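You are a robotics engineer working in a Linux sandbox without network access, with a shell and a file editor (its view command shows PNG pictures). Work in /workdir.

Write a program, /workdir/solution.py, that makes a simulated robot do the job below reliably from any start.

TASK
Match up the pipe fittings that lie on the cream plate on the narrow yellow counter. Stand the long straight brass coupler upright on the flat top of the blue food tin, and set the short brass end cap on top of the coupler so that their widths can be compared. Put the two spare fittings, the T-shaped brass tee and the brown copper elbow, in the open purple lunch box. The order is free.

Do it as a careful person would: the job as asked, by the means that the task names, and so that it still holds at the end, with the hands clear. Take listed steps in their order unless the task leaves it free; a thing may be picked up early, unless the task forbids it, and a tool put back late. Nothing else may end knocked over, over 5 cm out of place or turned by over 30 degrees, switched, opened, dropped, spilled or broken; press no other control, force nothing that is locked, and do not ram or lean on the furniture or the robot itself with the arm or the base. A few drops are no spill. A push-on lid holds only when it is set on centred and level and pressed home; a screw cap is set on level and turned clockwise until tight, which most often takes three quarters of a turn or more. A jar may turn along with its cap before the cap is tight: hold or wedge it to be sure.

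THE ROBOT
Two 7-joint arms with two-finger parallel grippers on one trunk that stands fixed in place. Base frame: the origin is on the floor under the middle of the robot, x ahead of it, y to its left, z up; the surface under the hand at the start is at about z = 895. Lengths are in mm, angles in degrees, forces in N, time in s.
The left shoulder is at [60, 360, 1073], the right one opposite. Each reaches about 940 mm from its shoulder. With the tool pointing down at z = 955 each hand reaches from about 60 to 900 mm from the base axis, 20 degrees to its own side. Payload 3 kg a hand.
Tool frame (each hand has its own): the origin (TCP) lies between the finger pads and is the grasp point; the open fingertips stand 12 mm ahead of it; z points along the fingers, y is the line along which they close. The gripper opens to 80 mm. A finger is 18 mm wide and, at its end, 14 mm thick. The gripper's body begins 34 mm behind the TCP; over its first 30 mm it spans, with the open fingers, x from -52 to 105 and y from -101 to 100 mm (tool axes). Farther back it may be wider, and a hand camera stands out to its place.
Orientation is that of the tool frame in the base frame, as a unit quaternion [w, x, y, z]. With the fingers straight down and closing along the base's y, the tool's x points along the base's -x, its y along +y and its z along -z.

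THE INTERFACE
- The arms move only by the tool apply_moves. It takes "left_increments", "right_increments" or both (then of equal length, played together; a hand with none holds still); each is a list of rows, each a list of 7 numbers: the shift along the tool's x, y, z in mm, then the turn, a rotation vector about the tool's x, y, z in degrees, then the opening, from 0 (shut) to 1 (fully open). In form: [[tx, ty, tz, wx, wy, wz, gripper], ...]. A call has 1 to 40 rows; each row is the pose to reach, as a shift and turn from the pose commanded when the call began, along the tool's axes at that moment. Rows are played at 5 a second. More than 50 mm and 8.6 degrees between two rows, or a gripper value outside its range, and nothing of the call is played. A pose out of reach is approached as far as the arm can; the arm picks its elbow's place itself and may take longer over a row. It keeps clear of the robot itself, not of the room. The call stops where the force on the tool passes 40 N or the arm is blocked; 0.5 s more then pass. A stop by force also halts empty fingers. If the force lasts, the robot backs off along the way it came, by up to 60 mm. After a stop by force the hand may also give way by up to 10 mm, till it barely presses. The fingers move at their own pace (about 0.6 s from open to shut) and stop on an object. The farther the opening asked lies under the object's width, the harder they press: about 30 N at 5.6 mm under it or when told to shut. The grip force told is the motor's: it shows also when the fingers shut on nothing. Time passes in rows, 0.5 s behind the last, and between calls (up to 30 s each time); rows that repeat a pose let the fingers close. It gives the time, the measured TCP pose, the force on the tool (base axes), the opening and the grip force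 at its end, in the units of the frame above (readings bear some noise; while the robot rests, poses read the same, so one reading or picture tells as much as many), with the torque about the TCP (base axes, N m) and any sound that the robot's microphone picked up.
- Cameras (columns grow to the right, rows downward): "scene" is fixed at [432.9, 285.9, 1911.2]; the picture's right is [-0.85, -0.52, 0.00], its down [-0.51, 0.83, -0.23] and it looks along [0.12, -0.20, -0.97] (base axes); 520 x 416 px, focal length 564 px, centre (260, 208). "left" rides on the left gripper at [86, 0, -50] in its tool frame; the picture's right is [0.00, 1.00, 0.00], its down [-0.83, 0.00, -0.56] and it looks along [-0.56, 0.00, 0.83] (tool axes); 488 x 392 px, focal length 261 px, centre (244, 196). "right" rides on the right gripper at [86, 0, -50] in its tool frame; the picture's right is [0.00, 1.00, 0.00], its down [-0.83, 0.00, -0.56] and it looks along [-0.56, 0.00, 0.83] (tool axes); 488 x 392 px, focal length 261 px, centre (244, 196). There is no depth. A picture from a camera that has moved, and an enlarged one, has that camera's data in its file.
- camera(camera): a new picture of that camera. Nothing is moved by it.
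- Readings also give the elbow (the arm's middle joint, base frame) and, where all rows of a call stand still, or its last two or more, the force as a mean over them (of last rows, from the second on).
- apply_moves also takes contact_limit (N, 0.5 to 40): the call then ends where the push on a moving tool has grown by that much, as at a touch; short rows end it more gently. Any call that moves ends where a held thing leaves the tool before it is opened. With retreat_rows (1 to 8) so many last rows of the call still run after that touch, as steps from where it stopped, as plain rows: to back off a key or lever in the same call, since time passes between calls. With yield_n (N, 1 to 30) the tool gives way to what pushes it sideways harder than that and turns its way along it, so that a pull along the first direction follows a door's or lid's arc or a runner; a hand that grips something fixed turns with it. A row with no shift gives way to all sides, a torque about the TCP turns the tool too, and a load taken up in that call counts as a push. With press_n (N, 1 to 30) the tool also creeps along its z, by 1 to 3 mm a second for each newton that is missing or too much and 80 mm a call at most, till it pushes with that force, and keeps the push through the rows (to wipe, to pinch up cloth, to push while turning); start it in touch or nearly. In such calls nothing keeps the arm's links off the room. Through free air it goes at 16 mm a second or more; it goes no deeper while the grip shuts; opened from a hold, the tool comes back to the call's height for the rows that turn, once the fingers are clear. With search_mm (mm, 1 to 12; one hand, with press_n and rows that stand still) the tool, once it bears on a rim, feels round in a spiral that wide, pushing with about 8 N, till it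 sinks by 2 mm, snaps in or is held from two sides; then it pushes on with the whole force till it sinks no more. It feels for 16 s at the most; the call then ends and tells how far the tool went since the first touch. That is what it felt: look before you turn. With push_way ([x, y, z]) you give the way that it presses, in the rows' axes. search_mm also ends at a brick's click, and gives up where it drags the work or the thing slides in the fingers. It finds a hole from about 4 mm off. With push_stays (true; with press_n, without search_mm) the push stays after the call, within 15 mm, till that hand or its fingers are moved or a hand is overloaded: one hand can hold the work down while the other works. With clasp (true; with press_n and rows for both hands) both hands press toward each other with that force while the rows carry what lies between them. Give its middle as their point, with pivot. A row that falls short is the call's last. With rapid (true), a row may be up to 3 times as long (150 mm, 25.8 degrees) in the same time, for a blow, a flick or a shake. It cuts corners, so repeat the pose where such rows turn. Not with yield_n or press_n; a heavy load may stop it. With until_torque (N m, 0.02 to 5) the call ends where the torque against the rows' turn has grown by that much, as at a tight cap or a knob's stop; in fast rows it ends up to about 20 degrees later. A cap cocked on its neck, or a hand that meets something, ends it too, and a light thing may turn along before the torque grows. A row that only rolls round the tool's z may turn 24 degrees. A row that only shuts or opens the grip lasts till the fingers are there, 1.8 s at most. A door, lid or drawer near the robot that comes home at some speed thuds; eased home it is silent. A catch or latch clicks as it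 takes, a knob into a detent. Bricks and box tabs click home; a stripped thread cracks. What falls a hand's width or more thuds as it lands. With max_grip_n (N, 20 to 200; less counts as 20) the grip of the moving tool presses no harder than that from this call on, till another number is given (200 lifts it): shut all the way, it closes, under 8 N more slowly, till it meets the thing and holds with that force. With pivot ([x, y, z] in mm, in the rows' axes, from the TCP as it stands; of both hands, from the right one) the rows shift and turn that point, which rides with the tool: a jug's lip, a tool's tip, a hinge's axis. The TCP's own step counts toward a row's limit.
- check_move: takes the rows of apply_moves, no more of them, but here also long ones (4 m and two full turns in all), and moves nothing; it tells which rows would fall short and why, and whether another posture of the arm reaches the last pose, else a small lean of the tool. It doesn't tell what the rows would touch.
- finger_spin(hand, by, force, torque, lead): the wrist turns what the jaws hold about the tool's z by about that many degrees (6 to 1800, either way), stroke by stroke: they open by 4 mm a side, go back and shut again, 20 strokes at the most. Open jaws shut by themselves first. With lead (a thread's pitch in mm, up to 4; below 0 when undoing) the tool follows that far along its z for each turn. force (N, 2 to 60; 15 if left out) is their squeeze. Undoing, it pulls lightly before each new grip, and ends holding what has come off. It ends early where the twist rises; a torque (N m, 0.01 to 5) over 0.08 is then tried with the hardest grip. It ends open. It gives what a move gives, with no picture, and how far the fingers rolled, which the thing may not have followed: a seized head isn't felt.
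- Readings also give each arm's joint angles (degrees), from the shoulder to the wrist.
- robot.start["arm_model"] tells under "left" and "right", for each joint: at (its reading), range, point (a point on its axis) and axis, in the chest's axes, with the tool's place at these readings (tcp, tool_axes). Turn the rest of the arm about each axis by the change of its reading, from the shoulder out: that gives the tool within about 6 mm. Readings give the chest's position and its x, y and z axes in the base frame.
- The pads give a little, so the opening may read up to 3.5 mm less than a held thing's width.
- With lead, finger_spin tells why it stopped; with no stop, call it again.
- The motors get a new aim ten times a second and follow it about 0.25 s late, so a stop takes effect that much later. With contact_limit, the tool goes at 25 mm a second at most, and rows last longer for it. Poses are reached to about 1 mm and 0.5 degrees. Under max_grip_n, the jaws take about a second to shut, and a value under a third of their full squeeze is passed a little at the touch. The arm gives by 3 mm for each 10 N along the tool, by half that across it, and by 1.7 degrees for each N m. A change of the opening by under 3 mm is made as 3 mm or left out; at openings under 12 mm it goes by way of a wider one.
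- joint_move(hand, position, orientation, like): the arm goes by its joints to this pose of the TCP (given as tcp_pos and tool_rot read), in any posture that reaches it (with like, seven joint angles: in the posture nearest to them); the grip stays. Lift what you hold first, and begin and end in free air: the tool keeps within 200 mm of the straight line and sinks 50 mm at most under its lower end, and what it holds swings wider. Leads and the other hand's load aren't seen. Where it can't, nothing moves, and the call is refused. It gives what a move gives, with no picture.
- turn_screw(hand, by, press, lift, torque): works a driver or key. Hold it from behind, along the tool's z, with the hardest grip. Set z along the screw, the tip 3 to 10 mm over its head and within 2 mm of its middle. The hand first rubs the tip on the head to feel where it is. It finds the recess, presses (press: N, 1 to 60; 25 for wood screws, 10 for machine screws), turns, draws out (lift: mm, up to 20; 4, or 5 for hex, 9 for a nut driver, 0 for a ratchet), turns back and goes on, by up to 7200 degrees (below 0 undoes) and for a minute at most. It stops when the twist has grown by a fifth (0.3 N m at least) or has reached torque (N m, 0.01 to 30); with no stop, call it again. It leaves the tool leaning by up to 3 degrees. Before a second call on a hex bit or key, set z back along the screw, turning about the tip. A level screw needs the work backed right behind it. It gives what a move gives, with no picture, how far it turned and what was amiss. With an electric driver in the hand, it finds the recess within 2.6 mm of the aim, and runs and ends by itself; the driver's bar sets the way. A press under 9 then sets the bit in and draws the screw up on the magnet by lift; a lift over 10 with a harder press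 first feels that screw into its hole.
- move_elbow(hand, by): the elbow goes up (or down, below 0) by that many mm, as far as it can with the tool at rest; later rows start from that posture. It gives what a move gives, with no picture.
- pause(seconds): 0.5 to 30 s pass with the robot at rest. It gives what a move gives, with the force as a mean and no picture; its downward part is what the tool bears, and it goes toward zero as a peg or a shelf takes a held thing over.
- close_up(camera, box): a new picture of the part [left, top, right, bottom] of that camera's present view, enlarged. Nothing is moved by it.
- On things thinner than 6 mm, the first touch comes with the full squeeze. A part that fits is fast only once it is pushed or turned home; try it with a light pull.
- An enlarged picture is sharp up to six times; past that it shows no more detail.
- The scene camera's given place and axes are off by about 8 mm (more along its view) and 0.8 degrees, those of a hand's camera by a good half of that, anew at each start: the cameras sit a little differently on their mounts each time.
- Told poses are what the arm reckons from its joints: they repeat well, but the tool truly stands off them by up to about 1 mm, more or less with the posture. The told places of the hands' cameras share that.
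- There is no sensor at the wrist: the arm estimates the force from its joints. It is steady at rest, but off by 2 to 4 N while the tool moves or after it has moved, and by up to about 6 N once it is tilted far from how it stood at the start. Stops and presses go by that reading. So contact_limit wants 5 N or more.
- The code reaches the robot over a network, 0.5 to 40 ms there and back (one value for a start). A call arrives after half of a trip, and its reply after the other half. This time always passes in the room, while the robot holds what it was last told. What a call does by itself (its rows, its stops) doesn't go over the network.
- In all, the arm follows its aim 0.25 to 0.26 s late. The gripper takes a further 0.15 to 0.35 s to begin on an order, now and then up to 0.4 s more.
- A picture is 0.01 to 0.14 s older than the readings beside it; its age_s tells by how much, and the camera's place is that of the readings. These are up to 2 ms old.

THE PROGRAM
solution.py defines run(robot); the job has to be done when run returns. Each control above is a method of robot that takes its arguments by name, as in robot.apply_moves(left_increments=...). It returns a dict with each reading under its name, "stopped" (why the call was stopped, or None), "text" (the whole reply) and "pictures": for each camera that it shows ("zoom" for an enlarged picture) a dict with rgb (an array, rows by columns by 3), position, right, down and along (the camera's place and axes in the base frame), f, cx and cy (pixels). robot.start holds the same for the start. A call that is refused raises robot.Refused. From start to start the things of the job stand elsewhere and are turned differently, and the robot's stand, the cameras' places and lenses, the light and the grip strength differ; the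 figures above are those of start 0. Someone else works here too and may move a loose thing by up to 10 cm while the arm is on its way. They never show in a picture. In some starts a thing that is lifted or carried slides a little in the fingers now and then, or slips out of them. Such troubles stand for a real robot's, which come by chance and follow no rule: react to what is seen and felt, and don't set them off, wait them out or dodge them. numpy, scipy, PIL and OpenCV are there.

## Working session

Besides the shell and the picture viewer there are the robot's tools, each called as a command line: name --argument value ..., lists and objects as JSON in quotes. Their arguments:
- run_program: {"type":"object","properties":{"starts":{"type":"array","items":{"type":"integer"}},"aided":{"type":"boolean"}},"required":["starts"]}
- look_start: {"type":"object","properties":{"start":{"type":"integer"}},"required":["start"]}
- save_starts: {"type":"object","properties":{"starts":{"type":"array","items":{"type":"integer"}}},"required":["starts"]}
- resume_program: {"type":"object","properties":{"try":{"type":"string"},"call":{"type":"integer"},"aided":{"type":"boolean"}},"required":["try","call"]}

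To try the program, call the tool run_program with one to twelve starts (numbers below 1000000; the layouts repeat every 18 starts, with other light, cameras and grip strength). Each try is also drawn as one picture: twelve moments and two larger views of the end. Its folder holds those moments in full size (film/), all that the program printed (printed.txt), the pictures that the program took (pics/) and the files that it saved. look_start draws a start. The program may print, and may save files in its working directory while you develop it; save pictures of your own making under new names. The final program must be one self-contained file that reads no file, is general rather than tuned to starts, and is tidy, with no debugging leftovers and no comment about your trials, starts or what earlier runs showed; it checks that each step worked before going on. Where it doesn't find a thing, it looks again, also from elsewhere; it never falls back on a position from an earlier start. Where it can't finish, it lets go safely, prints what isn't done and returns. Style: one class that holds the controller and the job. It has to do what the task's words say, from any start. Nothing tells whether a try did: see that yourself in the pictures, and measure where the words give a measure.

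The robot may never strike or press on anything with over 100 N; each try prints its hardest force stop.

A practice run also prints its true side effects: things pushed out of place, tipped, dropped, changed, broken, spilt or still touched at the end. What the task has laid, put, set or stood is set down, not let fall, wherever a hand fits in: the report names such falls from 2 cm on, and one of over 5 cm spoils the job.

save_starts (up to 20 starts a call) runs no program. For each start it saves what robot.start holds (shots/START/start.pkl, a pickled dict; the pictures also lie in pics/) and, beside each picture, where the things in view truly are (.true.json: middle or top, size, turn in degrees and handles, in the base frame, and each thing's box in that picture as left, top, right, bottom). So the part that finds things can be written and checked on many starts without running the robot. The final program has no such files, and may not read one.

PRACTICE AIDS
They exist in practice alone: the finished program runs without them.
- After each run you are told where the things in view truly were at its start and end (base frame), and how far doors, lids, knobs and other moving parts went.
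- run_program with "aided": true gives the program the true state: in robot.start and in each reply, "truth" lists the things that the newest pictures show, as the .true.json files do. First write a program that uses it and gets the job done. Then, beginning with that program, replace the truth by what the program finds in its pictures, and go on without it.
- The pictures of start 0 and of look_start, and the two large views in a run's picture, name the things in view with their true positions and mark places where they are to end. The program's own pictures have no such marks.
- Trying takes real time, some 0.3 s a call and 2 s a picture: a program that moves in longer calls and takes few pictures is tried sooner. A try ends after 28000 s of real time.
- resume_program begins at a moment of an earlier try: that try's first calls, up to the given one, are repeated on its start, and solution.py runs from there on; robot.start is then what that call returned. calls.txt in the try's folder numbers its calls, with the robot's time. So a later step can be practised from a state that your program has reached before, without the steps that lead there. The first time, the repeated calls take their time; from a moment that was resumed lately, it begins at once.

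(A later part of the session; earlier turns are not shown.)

View /workdir/pics/z.png

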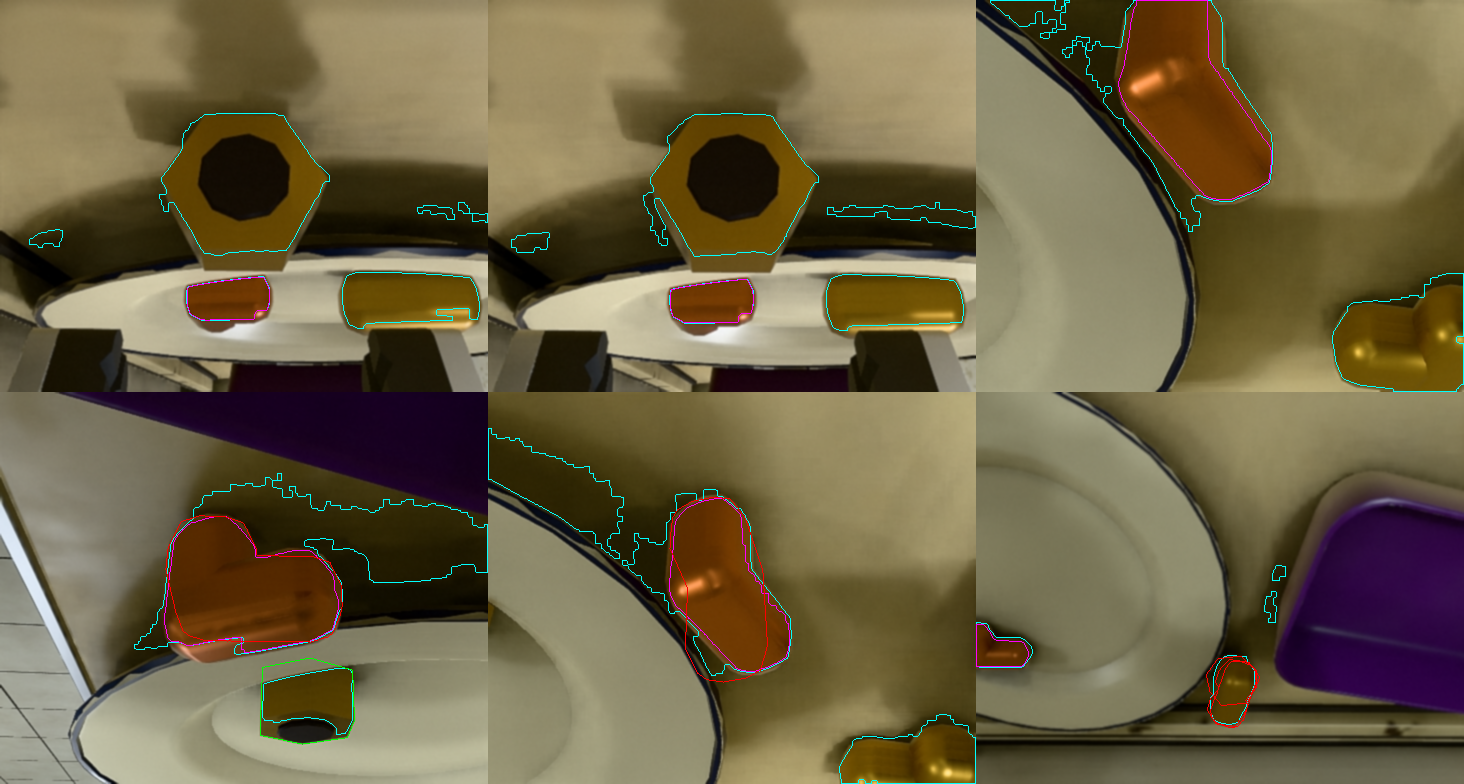

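```bash
cd /workdir && wc -l job.py dev.py && sed -n 1,420p job.py
```

```text
 1400 job.py
   55 dev.py
 1455 total
"""Stand the coupler on the tin, set the cap on the coupler, and put the tee and the elbow in the lunch box.

Lengths are in mm and angles in degrees. A hand's pose is (x, y, z, yaw, tilt) in the base frame: the fingers
always close along a level line, at yaw 0 along the base's y, and a tilt above 0 then points them forward.
Things are found by fitting their shapes to the hand cameras' pictures, and moves are planned on a height map.
"""
import itertools
from types import SimpleNamespace as Record

import cv2
import numpy as np
from scipy.optimize import least_squares, minimize
from scipy.spatial.transform import Rotation

X, Y, Z = np.eye(3)


# ---------------------------------------------------------------------------------------------- geometry

def turn(axis, angle):
    return Rotation.from_rotvec(axis * angle, degrees=True).as_matrix()


def align(source, target):
    """The shortest turn that takes one direction to another."""
    return Rotation.align_vectors([target], [source])[0].as_matrix()


def tool_axes(pose):
    return turn(Z, pose[3]) @ turn(Y, 180 - pose[4])


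def raised(pose, height):
    return pose + [0, 0, height, 0, 0]


def prism(sides, radius, low, high):
    angles = np.radians(30 + np.arange(sides) * 360 / sides)
    return np.array([[radius * np.cos(a), radius * np.sin(a), z] for z in (low, high) for a in angles])


def rounded_bar(low, high, radius):
    """The corner points of a box with rounded edges."""
    points = []
    for signs in itertools.product((-1, 1), repeat=3):
        corner = np.where(np.array(signs) > 0, high, low) - radius * np.array(signs)
        for way in list(itertools.product((0, 1), repeat=3))[1:]:
            points.append(corner + radius * np.multiply(way, signs) / np.linalg.norm(way))
    return np.array(points)


def rounded_rectangle(half, radius, z):
    angles = np.radians(np.arange(7.5, 360, 15))
    ways = np.c_[np.cos(angles), np.sin(angles)]
    return np.c_[np.sign(ways) * (half - radius) + radius * ways, np.full(len(ways), z)]


def lattice(low, high, spacing):
    """Points spread over the faces of a box."""
    ticks = [np.linspace(a, b, int(np.ceil((b - a) / spacing)) + 1) for a, b in zip(low, high)]
    points = np.array(list(itertools.product(*ticks)))
    return points[(np.isclose(points, low) | np.isclose(points, high)).any(1)]


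def project(view, points):
    local = (points - view.origin) @ view.axes
    return np.clip(view.centre + view.focal * local[..., :2] / np.maximum(local[..., 2:], 10), -5000, 5000)


def cast(view, pixel, z):
    """The point at height z that this pixel shows."""
    ray = view.axes @ np.append((pixel - view.centre) / view.focal, 1)
    return view.origin + ray * (z - view.origin[2]) / min(ray[2], -0.05)


def sample(view, image, points):
    """The image's values at a grid of points in the room; 0 outside the picture."""
    pixels = (project(view, points) - 0.5).astype(np.float32)
    return cv2.remap(image, pixels[..., 0], pixels[..., 1], cv2.INTER_LINEAR)


def fill(hulls, shape):
    """A mask of the union of convex hulls."""
    mask = np.zeros(shape[:2], np.uint8)
    for points in hulls:
        corners = cv2.convexHull(points.astype(np.float32)) - 0.5
        cv2.fillConvexPoly(mask, np.round(corners * 16).astype(np.int32), 1, shift=4)
    return mask > 0


def disc(radius):
    return cv2.getStructuringElement(cv2.MORPH_ELLIPSE, (2 * radius + 1,) * 2)


def morph(mask, operation, radius):
    size = 2 * max(1, round(radius)) + 1
    return cv2.morphologyEx(mask.astype(np.uint8), operation, np.ones((size, size), np.uint8)) > 0


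def blobs(mask, least):
    """The outlines of a mask's patches of at least so many pixels, largest first."""
    outlines = cv2.findContours(mask.astype(np.uint8), cv2.RETR_EXTERNAL, cv2.CHAIN_APPROX_NONE)[0]
    return sorted((o[:, 0] for o in outlines if cv2.contourArea(o) >= least), key=cv2.contourArea, reverse=True)


def filled(outlines, shape):
    return cv2.drawContours(np.zeros(shape[:2], np.uint8), outlines, -1, 1, cv2.FILLED) > 0


def centroid(mask):
    return np.argwhere(mask).mean(0)[::-1] + 0.5


def signed_distance(hulls, points):
    """How far points lie outside the union of convex hulls in the plane."""
    nearest = np.full(len(points), np.inf)
    for hull in hulls:
        corners = hull[cv2.convexHull(hull.astype(np.float32), returnPoints=False)[:, 0]]
        normals = (np.roll(corners, -1, 0) - corners)[:, ::-1] * [1, -1]
        normals /= np.linalg.norm(normals, axis=1, keepdims=True) + 1e-12
        nearest = np.minimum(nearest, (points @ normals.T - (corners * normals).sum(1)).max(1))
    return nearest


def soften(errors):
    """Residuals under which a gross error weighs little more than a middling one."""
    return np.sign(errors) * np.sqrt(np.log1p(errors ** 2))


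def descend(cost, start, step):
    simplex = start + np.vstack([np.zeros(len(start)), step * np.eye(len(start))])
    return minimize(cost, start, method="Nelder-Mead", options=dict(initial_simplex=simplex, xatol=0.2, fatol=np.inf))


# ---------------------------------------------------------------------------------------------- the things

COUNTER_TOP, COUNTER_DEPTH = 895.0, 220.0     # the depth runs from the front edge to the dark line at the back
RAIL_TOP, DOOR_GAP = 907.0, 30.0              # the doors' rail and the doors stand behind that line
PLATE_RADIUS, PLATE_RIM = 114.5, 916.0       # of the dark line on its rim
PLATE_PROFILE = ([68, 74, 80, 86, 100, 112], [900, 907.5, 911, 912.7, 916, 919])
TIN_RADIUS, TIN_TOP = 33.0, 995.0
TIN_BANDS = ((902, 938, True), (938, 968.5, False), (968.5, 990, True), (990, 995, False))    # from, to, blue
BOX_HALF, BOX_RIM = np.array([57.5, 87.5]), 943.0
BOX_FLOOR_HALF, BOX_FLOOR = np.array([45.0, 75.0]), 899.0


def grip(point, axis, width, cost=0.0, slack=7.5):
    """A way to hold a fitting, in its own frame; the fingers may take it up to `slack` higher."""
    return Record(point=np.array(point, float), axis=axis, width=width, cost=cost, slack=slack)


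def level_ways(*angles):
    return [turn(Z, angle) @ X for angle in angles]


FLATS, CORNERS = level_ways(0, 60, 120), level_ways(30, 90, 150)

# parts: convex parts; faces: the directions that can be up at rest; rests: one of each kind of them;
# mark: a dark disc on the +z end; base: what the fitting is to end on or in.
FITTINGS = {
    "coupler": dict(
        parts=[prism(6, 13.86, -21, -9), prism(12, 10.4, -9, 9), prism(6, 13.86, 9, 21)],
        faces=[Z, -Z, *level_ways(*range(0, 360, 60))], rests=[Z, X], mark=None, copper=False, base="tin",
        grips=[grip([0, 0, z], axis, 24) for z in (-5, 5) for axis in FLATS] + [grip([0, 0, 0], Z, 42, 3, 11)]
        + [grip([0, 0, z], axis, 27.7, 10, 4) for z in (-13, 13) for axis in CORNERS]),
    "cap": dict(
        parts=[prism(6, 16.05, -8.2, 8.2)],
        faces=[Z, -Z, *level_ways(*range(0, 360, 60))], rests=[Z, X], mark=prism(10, 10, 8.2, 9.8), copper=False, base="coupler",
        grips=[grip(aside * np.cross(Z, axis), axis, 27.8, 0.3 * abs(aside), 9.5) for axis in FLATS for aside in (0, -5, 5)]
        + [grip([0, 0, 0], Z, 17.5, 3)]
        + [grip([0, 0, z], axis, 32, 10, 4) for z in (-4, 4) for axis in CORNERS]),
    "tee": dict(
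        parts=[rounded_bar([-23.7, -20.2, -11], [23.7, 1, 11], 7.2), rounded_bar([-10.6, -10, -11], [10.6, 20, 11], 7.2)],
        faces=[Z, -Z, *level_ways(90, -35, -145)], rests=[Z, *level_ways(90, -35)], mark=None, copper=False, base="box",
        grips=[grip([0, 0, 0], Y, 40.3), grip([0, -9.6, 0], X, 47.4), grip([0, 14, 0], X, 21.2, 7),
               grip([0, -4, 0], Z, 22)]),
    "elbow": dict(
        parts=[rounded_bar([-15.2, -18.4, -9], [15.4, -0.8, 9], 6.4), rounded_bar([-1.5, -18.4, -9], [15.4, 17.9, 9], 6.4)],
        faces=[Z, -Z, *level_ways(90, 180, -36)], rests=[Z, -Z, *level_ways(90, 180, -36)], mark=None, copper=True, base="box",
        grips=[grip([7, 0, 0], Y, 36.3), grip([0, -9.6, 0], X, 30.6), grip([3, -4, 0], Z, 18),
               grip([-16, -9.6, 0], Y, 17.6, 4), grip([-18, -9.6, 0], Y, 17.6, 6), grip([7, 14, 0], X, 16.9, 4)]),
}

# ---------------------------------------------------------------------------------------------- the robot

SIDES = {"left": 1, "right": -1}
SHOULDER = np.array([60.0, 360.0, 1073.0])
WRIST_LENGTH, WRIST_OFFSET = 207.0, 88.0
EASY_REACH, FULL_REACH = 685.0, 712.0         # from the shoulder to the wrist's centre
YAW_RANGE = {"left": (-145, 175), "right": (-80, 240)}
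GRASP_TILTS = (-45, -35, -25, -12, 0, 6, 12, 18, 27)
FULL_OPENING, FINGER_PLAY = 80.0, 11.0

# Points on the hand in the tool frame; a finger's are counted from its inner face.
PAD = lattice([-9, 0, -6], [9, 14, 11.5], 4.7)
SHANK = np.array([[x, y, z] for z, back in ((-11, 17), (-16, 20), (-21, 23), (-26, 26), (-34, 26))
                  for x in (-10, 0, 10) for y in np.linspace(0, back, 4)])
BODY = np.vstack([
    lattice([-22, -101, -100], [22, 101, -34], 15),
    lattice([-55, -17, -82], [-28, 17, -45], 15),
    lattice([22, -15, -100], [80, 15, -70], 15),
    lattice([-13, -13, -13], [13, 13, 13], 13) @ turn(Y, -34).T + [89, 0, -65],
    lattice([-45, -92, -160], [45, 92, -115], 31),
    *[prism(16, 55, z, z - 25) for z in range(-105, -300, -50)]])
PAD_CENTRE, PAD_AREA = np.array([0.0, 5.2, 2.2]), 338.0     # of a pad's dark patch as its hand's camera sees it

MAP_X, MAP_Y = np.arange(450.5, 950, dtype=np.float32), np.arange(-649.5, 650, dtype=np.float32)
EDGE_BLUR = 0.8      # pixels by which blur makes a step in warmth seem to lie inside the metal
MOST_TRIES = 12      # for each fitting
SETBACK = 4          # tries that it costs when a fitting is not found or cannot be taken


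class FittingsJob:
    def __init__(self, robot):
        self.robot = robot
        self.reading = robot.start
        self.load = None                    # the fitting in a hand, with its place in the tool frame
        self.handlings = 0                  # counts grasps and releases, to tell fresh sightings from old ones
        self.back = np.inf                  # x of the dark line at the back of the counter
        self.ends = {1: np.inf, -1: np.inf}     # how far the free counter runs to the left and to the right
        self.opening = dict.fromkeys(SIDES, FULL_OPENING)
        self.cameras = {hand: self.read_camera(hand) for hand in SIDES}
        self.pieces = [Record(name=name, pos=None, rot=None, seen=-1, tries=0, shifted=False, balked=[], glimpse=None,
                              **model)
                       for name, model in FITTINGS.items()]
        self.holders = [Record(name=name, pos=None, yaw=0.0) for name in ("plate", "tin", "box")]
        self.plate, self.tin, self.box = self.holders
        self.things = {thing.name: thing for thing in self.pieces + self.holders}

    # ------------------------------------------------------------------------------------------ the job

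    def run(self):
        self.attempt("survey", self.survey)
        while not self.load and (piece := self.next_piece()) is not None:
            self.attempt(piece.name, self.deal_with, piece)
            for _ in range(3):
                if self.load:
                    self.attempt(piece.name, self.let_go)
        for hand in SIDES:
            self.attempt("parking", self.park, hand)
        undone = [piece for piece in self.pieces if not self.is_done(piece)]
        for piece in undone:
            print(f"Not done: the {piece.name} is not {'in' if piece.base == 'box' else 'on'} the {piece.base}.")
        if not undone:
            print("Done: the coupler stands on the tin with the cap on it; the tee and the elbow are in the box.")

    def attempt(self, what, step, *args):
        """Run a step; if it fails, say why."""
        try:
            step(*args)
        except (RuntimeError, self.robot.Refused) as trouble:
            print(f"{what}: {trouble}")

    def next_piece(self):
        """A fitting that is not in its place, the troublesome ones last; else one not seen since the last release."""
        pieces = sorted((piece for piece in self.pieces if piece.tries < MOST_TRIES), key=lambda piece: piece.tries // SETBACK)
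        coupler_stands = self.is_done(self.things["coupler"])
        due = [piece for piece in pieces if not self.is_done(piece) and (coupler_stands or piece.base != "coupler")]
        unchecked = [piece for piece in pieces if self.is_done(piece) and piece.seen < self.handlings]
        return next(iter(due + unchecked), None)

    def is_done(self, piece):
        base = self.things[piece.base]
        if piece.pos is None or base.pos is None or (self.load and self.load.piece is piece):
            return False
        if base is self.box:
            return self.box_margin(*piece.pos[:2]) > 10 and piece.pos[2] < BOX_RIM
        if base is self.tin:
            level, tolerance = TIN_TOP, 18
        elif self.is_done(base):
            level, tolerance = self.extent(base)[1], 5
        else:
            return False
        return (abs(piece.rot[2, 2]) > 0.95 and abs(self.extent(piece)[0] - level) < 8
                and np.linalg.norm((piece.pos - base.pos)[:2]) < tolerance)

    def survey(self):
        """Calibrate the cameras, and find the holders, the counter's bounds and the fittings."""
        views = {}
        for hand in SIDES:
            self.use(hand)
            self.travel(hand, self.parking(hand) - [0, 120 * SIDES[hand], 0, 0, 0])
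            pictures = [self.robot.start["pictures"][hand]["rgb"], self.look(hand).rgb]
            self.park(hand)
            if not self.calibrate(hand, pictures + [self.look(hand).rgb]):
                print(f"The {hand} camera could not be calibrated; its data are taken as given.")
            views[hand] = self.look(hand)
            self.find_holders(views[hand])
            self.find_back(views[hand])
        for hand, view in views.items():
            self.find_end(view, SIDES[hand])
        self.find_back(self.look(self.locate(self.plate)))

    def deal_with(self, piece):
        """Bring a fitting to its place, or first to where it can be taken well, and look at the outcome."""
        piece.tries += 1
        base = self.things[piece.base]
        if base.pos is None:
            piece.tries += 1
            self.locate(base)
        hand = "left" if base.pos[1] > (0 if self.plate.pos is None else self.plate.pos[1]) else "right"
        if piece.pos is None or piece.seen < self.handlings:
            piece.glimpse = None
            self.search(piece, hand)
        if self.is_done(piece):
            return
        way = piece.pos is not None and self.choose_way(hand, piece)
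        if not way:
            piece.tries += SETBACK - 1
            self.nudge(hand, piece)
            piece.tries -= SETBACK - 2
            return
        hand, stopover = way
        self.pick(hand, piece, stopover)
        self.put(stopover)
        piece.shifted = stopover is not None
        self.locate(piece, hand)

    def approach(self, hand, piece, goal):
        """Bring the open hand over a fitting, see it from there and give the pose at which to take it."""
        self.use(hand)
        for _ in range(4):
            plan = self.plan_grasp(hand, piece, goal)
            if plan is None:
                raise RuntimeError("no way to take it")
            piece.balked.append(plan.pose)
            self.travel(hand, raised(plan.pose, 35), opening=plan.opening)
            pos, rot = piece.pos, piece.rot
            if piece not in self.observe(hand, [pos], 40, holders=False):
                piece.seen = -1
                raise RuntimeError("it is no longer where it was")
            drift, twist = (piece.pos - pos) * [1, 1, 0], Rotation.from_matrix(piece.rot @ rot.T).as_rotvec(degrees=True)
            if np.linalg.norm(drift) < 6 and np.linalg.norm(twist) < 8:
                if self.lies_on(piece, self.plate):     # a camera's error is the same for the plate
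                    self.displace(self.plate, drift, without=piece)
                pose = np.r_[pos + drift + turn(Z, twist[2]) @ (plan.pose[:3] - pos), plan.pose[3:] + [twist[2], 0]]
                self.carry(hand, raised(pose, 30))
                return pose
            piece.balked.pop()
        raise RuntimeError("it does not stay in one place")

    def pick(self, hand, piece, stopover):
        pose = self.approach(hand, piece, stopover or self.goal(piece))
        for _ in range(2):
            if self.move(hand, pose, step=5, contact_limit=8):
                break
        self.handlings += 1
        expected = piece.pos
        reached = self.pose(hand)[2] - pose[2] < 3
        if not (reached and piece in self.observe(hand, [expected], 40, holders=False)
                and np.linalg.norm(piece.pos - expected) < 5):
            self.withdraw(hand)
            raise RuntimeError("the fingers did not come round it")

        for _ in range(3):
            self.set_opening(hand, 0)
            if self.reading[hand + "_grasp_force"] > 10:
                break
        origin, axes = self.frame(hand)
        self.load = Record(hand=hand, piece=piece, pos=(piece.pos - origin) @ axes, rot=axes.T @ piece.rot)
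        holds = self.possible_holds()
        if not holds:
            self.release()
            raise RuntimeError("the fingers did not close on it squarely")
        self.load.pos, self.load.rot = holds[0]
        piece.balked.clear()
        if stopover is None:
            self.carry(hand, raised(self.pose(hand), 20), step=15)
            self.observe(hand, [piece.pos], 40, holders=False)
            if self.bite() < 5:
                raise RuntimeError("it hangs too low in the fingers to be carried")

    def put(self, stopover=None):
        """Set the load down at its goal or at a stopover, and let go only once it is felt to bear there."""
        hand, piece = self.load.hand, self.load.piece
        base = self.things[piece.base]
        if stopover is None:
            self.locate(base, hand)
        plan, last_touch, second_looks = None, np.inf, 2
        for _ in range(10):
            goal = stopover or self.goal(piece)
            options = self.release_options(hand, self.load, goal, self.relief(without=piece), former=plan)
            plan = next((option for option in options[:8] if self.in_reach(hand, option.pose)), None)
            if plan is None:
                raise RuntimeError("no way to set it down")
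            height = self.pose(hand)[2] - plan.pose[2]
            if self.is_at(hand, raised(plan.pose, np.clip(height, -3, goal.hover + 3))):
                self.carry(hand, raised(plan.pose, max(height, 0)))
                touched = self.lower(hand, plan.pose)
                height = self.pose(hand)[2] - plan.pose[2]
                if touched and (height < 3 or (height < 12 and abs(self.pose(hand)[2] - last_touch) < 1.5)):
                    self.release()
                    return
                last_touch = self.pose(hand)[2]
                if not touched or height > 12:
                    self.carry(hand, raised(plan.pose, goal.hover + 10), step=15)
            else:
                self.travel(hand, raised(plan.pose, goal.hover), gap=min(goal.hover, 25))
            seen = self.observe(hand, [piece.pos, plan.place], 35, holders=stopover is None)
            if stopover is None and base not in seen and second_looks:
                second_looks -= 1
                self.locate(base, hand)
        raise RuntimeError("it does not come to rest where it should")

    def lower(self, hand, pose):
        """Go down to a little under the pose; tell whether the load touched."""
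        if self.pose(hand)[2] > pose[2] + 20 and not self.move(hand, raised(pose, 14), step=5, contact_limit=7):
            return True
        return not self.move(hand, raised(pose, -8), step=2, contact_limit=6)

    def release(self):
        hand = self.load.hand
        self.load = None
        self.handlings += 1
        wanted = min(self.reading[hand + "_opening"] + FINGER_PLAY, FULL_OPENING)
        for _ in range(3):
            self.set_opening(hand, wanted)
            if self.reading[hand + "_opening"] > wanted - 3:
                break
        self.withdraw(hand)
```

```bash
cd /workdir && sed -n 420,900p job.py
```

```text
        self.withdraw(hand)

    def nudge(self, hand, piece):
        """Draw a fitting that cannot be made out or taken toward open ground, under the tips of the shut fingers."""
        piece.seen = -1
        if piece.pos is None and piece.glimpse is None:
            raise RuntimeError("it is not to be found")
        if piece.pos is None:
            piece.pos, piece.rot = piece.glimpse, align(piece.faces[0], Z)
        hand = self.hand_for(piece.pos, hand)
        self.use(hand)
        stroke = self.plan_nudge(hand, piece)
        if stroke is None:
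            raise RuntimeError("it lies where the hands cannot take it")
        start, shift = stroke
        self.travel(hand, raised(start, 35), opening=0)
        self.handlings += 1
        if self.lower(hand, start):
            self.move(hand, self.pose(hand) + shift, step=3, press_n=7)
            piece.pos = piece.pos + shift[:3]
        self.withdraw(hand)
        self.set_opening(hand, FULL_OPENING / 2)

    def let_go(self):
        """Set the load down on a free spot near by: level if that can be done, else as it is held."""
        hand, piece = self.load.hand, self.load.piece
        places = np.array(self.free_places(piece))
        try:
            self.put(Record(places=places, costs=np.arange(len(places)), rot=None, hover=6,
                            ups=[(self.settled(piece, piece.rot)[2], 0)]))
        except (RuntimeError, self.robot.Refused):
            if self.load:
                pose = self.pose(hand) + [*(places[0] - [*piece.pos[:2], self.extent(piece)[0]]), 0, 0]
                self.travel(hand, raised(pose, 40))
                self.lower(hand, pose)
                self.release()

    # ------------------------------------------------------------------------------------------ planning

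    def goal(self, piece):
        """Where a fitting may be set down: places with their costs, and the ways of it that may point up."""
        base = self.things[piece.base]
        if base is self.box:
            spots = np.array(list(itertools.product((-8, 0, 8), range(-48, 49, 6), [BOX_FLOOR])))
            places = spots @ turn(Z, base.yaw).T + base.pos * [1, 1, 0]
            costs = 0.06 * abs(abs(spots[:, :2]) - [0, 36]).sum(1) + 0.004 * (places[:, 1] - places[:, 1].min())
            return Record(places=places, costs=costs, ups=[(self.settled(piece, piece.rot)[2], 0)], rot=None, hover=80)
        if base is not self.tin and not self.is_done(base):
            raise RuntimeError(f"the {base.name} does not stand on the tin")
        level = TIN_TOP if base is self.tin else self.extent(base)[1]
        return Record(places=np.append(base.pos[:2], level)[None], costs=np.zeros(1),
                      ups=[(Z, 0), (-Z, 0 if piece.mark is None else 3)], rot=None, hover=14)

    @staticmethod
    def stopover(place, rot):
        return Record(places=place[None], costs=np.zeros(1), ups=[(rot[2], 0)], rot=rot, hover=6)

    def choose_way(self, hand, piece):
        """The hand to use and, if the fitting is taken much better after being moved there, a stopover; or None."""
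        self.use(hand)
        goal = self.goal(piece)
        direct = self.plan_grasp(hand, piece, goal)
        if direct and piece.shifted:
            return hand, None
        limit = direct.cost - 3 if direct else np.inf
        ways = []
        for place in self.free_places(piece):
            for angle in (0,) if direct else (0, 30, -30, 60, -60, 90, -90):
                rot = turn(Z, angle) @ self.settled(piece, piece.rot)
                moved = Record(**{**vars(piece), "pos": place + self.rest_height(piece, rot) * Z, "rot": rot})
                onward = self.plan_grasp(hand, moved, goal, limit=limit, ask=False)
                if onward:
                    cost = onward.cost + 0.02 * (np.linalg.norm(moved.pos - piece.pos) + abs(angle))
                    ways.append((cost, self.stopover(place, rot)))
        ways = [stopover for cost, stopover in sorted(ways, key=lambda way: way[0]) if not direct or cost < limit + 1]
        for mover in (hand,) if direct else (hand, self.other(hand)):
            for stopover in ways:
                self.use(mover)
                if self.plan_grasp(mover, piece, stopover):
                    return mover, stopover
        return direct and (hand, None)

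    def room(self, height):
        """A map of how much level ground there is round each spot of the plate's floor and the counter."""
        x, y = MAP_X[:, None], MAP_Y[None]
        level = (height < COUNTER_TOP + 0.5) | (abs(height - PLATE_PROFILE[1][0]) < 0.5)
        level &= (x > self.back - COUNTER_DEPTH) & (x < self.back) & (y < self.ends[1]) & (-y < self.ends[-1])
        return np.minimum(cv2.distanceTransform(level.astype(np.uint8), cv2.DIST_L2, 5) + 2, 60)

    def free_places(self, piece):
        """A few places with much room round them, the nearer first."""
        height = self.relief(without=piece).near
        room = self.room(height)
        x, y = np.meshgrid(MAP_X, MAP_Y, indexing="ij")
        size = np.linalg.norm(np.vstack(piece.parts), axis=1).max()
        merit = np.where(room > size, room - 0.25 * np.hypot(x - piece.pos[0], y - piece.pos[1]), -np.inf)
        places = []
        while len(places) < 5 and np.isfinite(merit.max()):
            cell = np.unravel_index(merit.argmax(), merit.shape)
            places.append(np.array([x[cell], y[cell], height[cell]], float))
            merit[np.hypot(x - x[cell], y - y[cell]) < 14 * len(places)] = -np.inf
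        return places

    def plan_nudge(self, hand, piece):
        """A pose with the shut fingers on a fitting, and a level shift from it to more room; or None."""
        relief = self.relief(without=piece)
        room = self.room(relief.near)
        foot, top = self.extent(piece)
        points = np.vstack(self.solids(piece))
        tight = min(self.gap(relief.near, points), -2)
        options = []
        for way, length in itertools.product(level_ways(*range(0, 360, 15)), (25, 40, 55, 70)):
            steps = np.outer(np.linspace(8, length, 8), way)[:, None]
            gaps, merit = self.gap(relief.near, points + steps), room[self.cells(piece.pos + length * way)]
            if foot > PLATE_RIM + 10 or merit < 15 or gaps.min() < tight - 1:
                continue
            for yaw in range(-90, 91, 30):
                start, shift = np.r_[piece.pos[:2], top + PAD[:, 2].max(), yaw, 0], np.r_[length * way, 0, 0]
                cost = 0.15 * length - merit - gaps.mean() + self.strain(hand, start) + self.strain(hand, start + shift)
                if np.isfinite(cost) and self.headroom(relief, start[:3] + steps, tool_axes(start), 0).min() > -3:
                    options.append((cost, start, shift))
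        options.sort(key=lambda option: option[0])
        return next(((start, shift) for _, start, shift in options[:8] if self.in_reach(hand, start, start + shift)), None)

    def plan_grasp(self, hand, piece, goal, limit=np.inf, ask=True):
        """The cheapest grasp after which the fitting can also be set down at the goal, or None.

        With `ask`, the robot has to confirm that it reaches both poses.
        """
        around = self.relief(without=piece)
        grasps = self.grasp_options(hand, piece, self.relief(without=piece, adding=piece))
        for _ in range(12):
            best, best_cost = None, limit
            for grasp in grasps:
                if grasp.cost >= best_cost:
                    break
                if grasp.releases is None:
                    grasp.releases = self.release_options(hand, grasp, goal, around)
                if grasp.releases and grasp.cost + grasp.releases[0].cost < best_cost:
                    best, best_cost = grasp, grasp.cost + grasp.releases[0].cost
            if best is None:
                return None
            if ask and not self.in_reach(hand, best.pose):
                grasps = [grasp for grasp in grasps if not np.allclose(grasp.pose[3:], best.pose[3:])]
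            elif ask and not self.in_reach(hand, best.pose, best.releases[0].pose):
                best.releases.pop(0)
            else:
                return Record(pose=best.pose, opening=best.width + FINGER_PLAY, cost=best_cost)
        return None

    def grasp_options(self, hand, piece, relief):
        """Poses at which the open fingers stand round a fitting, the deepest and easiest first."""
        options = []
        for way in piece.grips:
            point, axis = piece.rot @ way.point, piece.rot @ way.axis
            if abs(axis[2]) > 0.4 or point[2] < -4.5:
                continue
            bearing = np.degrees(np.arctan2(-axis[0], axis[1]))
            for yaw, tilt in itertools.product(self.yaws(hand, bearing, 180), GRASP_TILTS):
                pose = np.array([0, 0, 0, yaw, tilt], float)
                axes = tool_axes(pose)
                pose[:3] = piece.pos + point - 6 * axes[:, 2]
                least = max(0, -self.headroom(relief, pose[:3], axes, way.width + FINGER_PLAY))
                if least > way.slack + 2:
                    continue
                balks = sum(np.linalg.norm(pose[:3] - old[:3]) < 20 and abs(yaw - old[3]) < 20 for old in piece.balked)
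                for rise in np.arange(min(least, way.slack), way.slack + 0.1, 1.5):
                    grasp = raised(pose, rise)
                    cost = (rise + 4 * max(0, least - rise) + way.cost + 15 * abs(axis[2]) + 5 * balks
                            + self.strain(hand, grasp))
                    if np.isfinite(cost):
                        options.append(Record(pose=grasp, cost=cost, width=way.width, piece=piece, releases=None,
                                              pos=(piece.pos - grasp[:3]) @ axes, rot=axes.T @ piece.rot))
        return sorted(options, key=lambda option: option.cost)

    def release_options(self, hand, hold, goal, relief, former=None):
        """Poses at which a held fitting rests level on the goal with the hand clear of all else, the easiest first."""
        width = self.reading[hand + "_opening"] if hold is self.load else hold.width
        shape = np.vstack(hold.piece.parts) @ hold.rot.T
        options = []
        leans = (0, -7, 7, -14, 14) if hold is self.load and len(goal.places) > 1 else (0,)
        for (up, up_cost), lean in itertools.product(goal.ups, leans):
            up = hold.rot @ up
            tilt = np.degrees(np.arctan2(-up[0], -up[2])) + lean
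            if abs(up[1]) > 0.4 or not -80 <= tilt <= 75:
                continue
            yaws = self.yaws(hand, 0, 15)
            if goal.rot is not None:
                needed = goal.rot @ (tool_axes([0, 0, 0, 0, tilt]) @ hold.rot).T
                yaws = self.yaws(hand, np.degrees(np.arctan2(needed[1, 0], needed[0, 0])), 360)
            for yaw in yaws:
                axes = tool_axes([0, 0, 0, yaw, tilt])
                points = shape @ axes.T
                centres = goal.places - points[:, 2].min() * Z
                origins = centres - axes @ hold.pos
                clear = self.headroom(relief, origins[:, None], axes, width + FINGER_PLAY) > (-3 if hold is self.load else -0.5)
                if len(goal.places) > 1:
                    clear &= self.gap(relief.wide, centres[:, None] + points) > -2
                found = []
                for k in np.flatnonzero(clear):
                    pose = np.r_[origins[k], yaw, tilt]
                    cost = up_cost + 0.3 * abs(lean) + goal.costs[k] + self.strain(hand, pose, former)
                    if np.isfinite(cost):
                        found.append(Record(pose=pose, place=goal.places[k], cost=cost))
                options += sorted(found, key=lambda option: option.cost)[:1]
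        return sorted(options, key=lambda option: option.cost)

    @staticmethod
    def yaws(hand, yaw, period):
        """The yaws in the hand's range that differ from this one by whole periods."""
        low, high = YAW_RANGE[hand]
        return np.arange(low + (yaw - low) % period, high, period)

    def strain(self, hand, pose, former=None):
        """How awkward a pose is; endless if it is out of reach or too near the doors."""
        reach = self.reach(hand, pose)
        body = pose[:3] + BODY @ tool_axes(pose).T
        door_gap = self.back + DOOR_GAP - body[:, 0].max()
        if reach > FULL_REACH or door_gap < 8:
            return np.inf
        beyond = max(0, body[:, 1].max() - self.ends[1], -body[:, 1].min() - self.ends[-1])
        change = 0 if former is None else min(np.linalg.norm(pose - former.pose), 15)
        return (0.015 * abs(pose[3]) + 0.03 * abs(pose[4] - 6) + 0.1 * max(0, reach - EASY_REACH)
                + 0.1 * max(0, 25 - door_gap) + 0.3 * beyond + 0.15 * change)

    @staticmethod
    def reach(hand, pose):
        along = tool_axes(pose)[:, 2]
        arm = pose[:3] - WRIST_LENGTH * along - SHOULDER * [1, SIDES[hand], 1]
        return np.hypot(arm @ along, np.linalg.norm(np.cross(arm, along)) - WRIST_OFFSET)

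    def in_reach(self, hand, *poses):
        """Ask the robot whether the arm gets to these poses one after the other."""
        path = self.subdivide([self.pose(hand), *poses], 200, 40)
        path = [pose if any(np.allclose(pose, end) for end in poses) else self.within_bounds(hand, pose) for pose in path]
        reply = self.robot.check_move(**{hand + "_increments": self.rows(hand, path)})
        return "fall short" not in reply["text"]

    # ------------------------------------------------------------------------------------------ the height map

    def ground(self, x, y, spare=0):
        """The height of the counter, the rail, the plate and the box, whose wall is taken `spare` thicker inside."""
        height = np.where(x + 0 * y > self.back + 6, RAIL_TOP, COUNTER_TOP)
        if self.plate.pos is not None:
            radius = np.hypot(x - self.plate.pos[0], y - self.plate.pos[1])
            height = np.where(radius < PLATE_RADIUS + 2, np.interp(radius, *PLATE_PROFILE), height)
        if self.box.pos is not None:
            margin = self.box_margin(x, y)
            wall = np.interp(margin - spare, [3, (BOX_HALF - BOX_FLOOR_HALF)[0]], [BOX_RIM, BOX_FLOOR])
            height = np.where(margin > -2, wall, height)
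        return height

    def box_margin(self, x, y):
        """How far a point lies inside the box's rim."""
        cos, sin = np.cos(np.radians(self.box.yaw)), np.sin(np.radians(self.box.yaw))
        x, y = x - self.box.pos[0], y - self.box.pos[1]
        across, along = abs(cos * x + sin * y) - BOX_HALF[0] + 20, abs(cos * y - sin * x) - BOX_HALF[1] + 20
        return 20 - np.hypot(np.maximum(across, 0), np.maximum(along, 0)) - np.minimum(np.maximum(across, along), 0)

    def relief(self, without=None, adding=None):
        """Height maps of all that stands on the counter, widened a little for the fingers and more for the rest."""
        height = self.ground(MAP_X[:, None], MAP_Y[None], spare=2 if self.load else 5).astype(np.float32)
        pieces = [piece for piece in self.pieces if piece.pos is not None and not (without and piece.name == without.name)]
        solids = [part for piece in pieces + ([adding] if adding else []) for part in self.solids(piece)]
        if self.tin.pos is not None:
            solids.append(self.bulk(self.tin))
        for points in solids:
            under = fill([points[:, 1::-1] - [MAP_Y[0] - 0.5, MAP_X[0] - 0.5]], height.shape)
            height[under] = np.maximum(height[under], points[:, 2].max())
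        return Record(near=cv2.dilate(height, disc(2)), wide=cv2.dilate(height, disc(7)))

    @staticmethod
    def cells(points):
        """The map's indices under the points."""
        return (np.clip(np.round(points[..., 0] - MAP_X[0]).astype(int), 0, len(MAP_X) - 1),
                np.clip(np.round(points[..., 1] - MAP_Y[0]).astype(int), 0, len(MAP_Y) - 1))

    def gap(self, height, points):
        """How far the lowest of the points is above a height map."""
        return (points[..., 2] - height[self.cells(points)]).min(-1)

    def headroom(self, relief, origin, axes, opening):
        """How far the hand could sink from here and keep its safety margins."""
        fingers = np.vstack(self.fingers(opening))
        return np.minimum(self.gap(relief.near, origin + fingers @ axes.T) - 1,
                          self.gap(relief.wide, origin + BODY @ axes.T) - 4)

    @staticmethod
    def fingers(opening):
        return [(part + opening / 2 * Y) * [1, side, 1] for side in (-1, 1) for part in (PAD, SHANK)]

    @staticmethod
    def solids(piece):
        return [piece.pos + part @ piece.rot.T for part in piece.parts]

    def extent(self, piece):
        """The heights of a fitting's foot and top."""
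        heights = np.vstack(self.solids(piece))[:, 2]
        return heights.min(), heights.max()

    @staticmethod
    def settled(piece, rot):
        """The nearest orientation in which a fitting rests on one of its faces."""
        up = max((rot @ face for face in piece.faces), key=lambda way: way[2])
        return align(up, Z) @ rot

    @staticmethod
    def rest_height(piece, rot):
        return -(np.vstack(piece.parts) @ rot[2]).min()

    def resting(self, piece, pos, rot):
        """The nearest pose in which a fitting rests on something."""
        rot = self.settled(piece, rot)
        levels = [float(self.ground(*pos[:2]))]
        if self.tin.pos is not None and np.linalg.norm((pos - self.tin.pos)[:2]) < TIN_RADIUS:
            levels.append(TIN_TOP)
        coupler = self.things["coupler"]
        if piece is not coupler and coupler.pos is not None and np.linalg.norm((pos - coupler.pos)[:2]) < 15:
            levels.append(self.extent(coupler)[1])
        heights = np.array(levels) + self.rest_height(piece, rot)
        return np.append(pos[:2], heights[abs(heights - pos[2]).argmin()]), rot

    # ------------------------------------------------------------------------------------------ moving

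    @staticmethod
    def other(hand):
        return "left" if hand == "right" else "right"

    def hand_for(self, point, hand):
        """This hand, unless the point lies too far on the other one's side."""
        return hand if SIDES[hand] * point[1] > -130 else self.other(hand)

    def frame(self, hand):
        w, *xyz = self.reading[hand + "_tool_rot"]
        return np.array(self.reading[hand + "_tcp_pos"]), Rotation.from_quat([*xyz, w]).as_matrix()

    def pose(self, hand):
        origin, axes = self.frame(hand)
        lowest = np.mean(YAW_RANGE[hand]) - 180
        yaw = lowest + (np.degrees(np.arctan2(-axes[0, 1], axes[1, 1])) - lowest) % 360
        return np.r_[origin, yaw, np.degrees(np.arctan2(-axes[2, 0], -axes[2, 2]))]

    def is_at(self, hand, pose):
        offset = self.pose(hand) - pose
        return np.linalg.norm(offset[:2]) < 4 and abs(offset[2]) < 5 and abs(offset[3:]).max() < 7

    @staticmethod
    def subdivide(poses, step, angle):
        path = []
        for start, end in zip(poses, poses[1:]):
            count = max(1, np.linalg.norm((end - start)[:3]) / step, np.linalg.norm((end - start)[3:]) / angle)
            path += list(np.linspace(start, end, int(np.ceil(count)) + 1)[1:])
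        return path

    def rows(self, hand, path):
        origin, axes = self.frame(hand)
        return [np.r_[(pose[:3] - origin) @ axes, Rotation.from_matrix(axes.T @ tool_axes(pose)).as_rotvec(degrees=True),
                      self.opening[hand] / FULL_OPENING].tolist() for pose in path]

    def play(self, hand, rows, **options):
        """Play rows, keep the load's pose up to date and notice if it is lost; tell whether all rows ran."""
        self.reading = self.robot.apply_moves(**{hand + "_increments": rows}, **options)
        if self.load:
            self.follow_load()
            if self.reading[self.load.hand + "_opening"] < 10 or "left the" in (self.reading["stopped"] or ""):
                self.load = None
                self.handlings += 1
                self.set_opening(hand, FULL_OPENING / 2)
                self.robot.pause(seconds=1.5)
                raise RuntimeError("it slipped out of the fingers")
        return not self.reading["stopped"]

    def follow_load(self):
        origin, axes = self.frame(self.load.hand)
        self.load.piece.pos, self.load.piece.rot = origin + axes @ self.load.pos, axes @ self.load.rot

    def set_opening(self, hand, opening):
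        self.opening[hand] = opening
        self.play(hand, [[0, 0, 0, 0, 0, 0, opening / FULL_OPENING]])

    def move(self, hand, *poses, step=40, **options):
        """Go through the poses in straight lines; tell whether the hand got to the end."""
        path = self.subdivide([self.pose(hand), *poses], step, 7)
        for first in range(0, len(path), 24):
            part = path[first:first + 24]
            if not self.play(hand, self.rows(hand, part), **options) or np.linalg.norm(self.pose(hand) - part[-1]) > 12:
                return False
        return True

    def carry(self, hand, *poses, step=35):
        """A move on which nothing should be met."""
        if not self.move(hand, *poses, step=step):
            self.handlings += 1
            raise RuntimeError(f"the arm did not get there: {self.reading['stopped'] or 'out of reach'}")

    def withdraw(self, hand):
        self.move(hand, raised(self.pose(hand), 35), step=15)

    def within_bounds(self, hand, pose):
        """The pose, drawn back as far as the doors and the arm's reach demand."""
        front = (pose[:3] + BODY @ tool_axes(pose).T)[:, 0].max()
        pose = pose - [max(0, front - (self.back + DOOR_GAP - 15)), 0, 0, 0, 0]
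        while self.reach(hand, pose) > FULL_REACH - 10 and pose[0] > MAP_X[0]:
            pose = pose - [3, 0, 0, 0, 0]
        return pose

    def clear_height(self, hand, path, gap):
        """For each pose, the lowest z at which the hand and its load keep that gap to all under them."""
        load = self.load if self.load and self.load.hand == hand else None
        relief = self.relief(without=load and load.piece)
        openings = {self.reading[hand + "_opening"], max(self.opening[hand], self.reading[hand + "_opening"])}
        heights = []
        for pose in path:
            axes = tool_axes(pose)
            room = min(self.headroom(relief, pose[:3], axes, opening) for opening in openings)
            if load:
                shape = load.pos + np.vstack(load.piece.parts) @ load.rot.T
                room = min(room, self.gap(relief.wide, pose[:3] + shape @ axes.T))
            heights.append(pose[2] - room + gap)
        return np.array(heights)

    def travel(self, hand, pose, gap=20, opening=None):
        """Go straight to a pose if the way is clear, else up, across and down."""
        start = self.pose(hand)
        line = [start, *self.subdivide([start, pose], 8, 4)]
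        if opening is not None:
            self.opening[hand] = opening
        needed = self.clear_height(hand, line, gap)
        heights = np.array(line)[:, 2]
        shortfall = needed - heights
        if np.linalg.norm((pose - start)[:2]) < 12 and shortfall.max() <= max(0, shortfall[0], shortfall[-1]) + 1:
            self.carry(hand, pose)
            return
        if shortfall.max() > 0:
            heights[:] = max(needed.max(), min(start[2], pose[2]))
            heights = np.maximum(heights, np.array(line)[:, 2])
        way = [self.within_bounds(hand, np.r_[step[:2], z, step[3:]]) for step, z in zip(line, heights)]
        if way[0][2] > start[2] + 2:
            self.carry(hand, way[0])
        self.carry(hand, *way[4:-1:4], way[-1])
        if np.linalg.norm(self.pose(hand) - pose) > 2:
            self.carry(hand, pose, step=25)

    @staticmethod
    def parking(hand):
        return np.array([480, 310 * SIDES[hand], 1200, 0, 15], float)

    def park(self, hand):
        start = self.pose(hand)
        if start[2] < 1085:
            self.travel(hand, self.within_bounds(hand, raised(start, 1090 - start[2])))
        if not self.is_at(hand, self.parking(hand)):
            self.travel(hand, self.parking(hand), gap=30)

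    def use(self, hand):
        self.park(self.other(hand))

    # ------------------------------------------------------------------------------------------ looking

    def read_camera(self, hand):
        """A hand's camera in the tool frame."""
        picture = self.robot.start["pictures"][hand]
        origin, axes = self.frame(hand)
        return Record(origin=(picture["position"] - origin) @ axes, size=np.array(picture["rgb"].shape[1::-1]),
                      axes=axes.T @ np.c_[picture["right"], picture["down"], picture["along"]],
                      focal=picture["f"], centre=np.array([picture["cx"], picture["cy"]]), error=np.zeros(4))

    @staticmethod
    def corrected(camera, error):
        """A camera's data put right by a shift along its axes and a roll."""
        return Record(**{**vars(camera), "origin": camera.origin + camera.axes @ error[:3],
                         "axes": camera.axes @ turn(Z, error[3])})

    def calibrate(self, hand, pictures):
        """Find how a camera sits on its mount from the open fingers' pads, which alone are dark in all pictures."""
        camera = self.cameras[hand]
        bright = np.max(pictures, axis=(0, 3)).astype(np.float32)
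        pads = (PAD_CENTRE + self.reading[hand + "_opening"] / 2 * Y) * np.array([[1, -1, 1], [1, 1, 1]])
        pixels, areas = [], []
        for corner in np.maximum(project(camera, pads).astype(int) - [55, 62], 0):
            patch = cv2.resize(bright[corner[1]:corner[1] + 124, corner[0]:corner[0] + 110], None, fx=3, fy=3)
```

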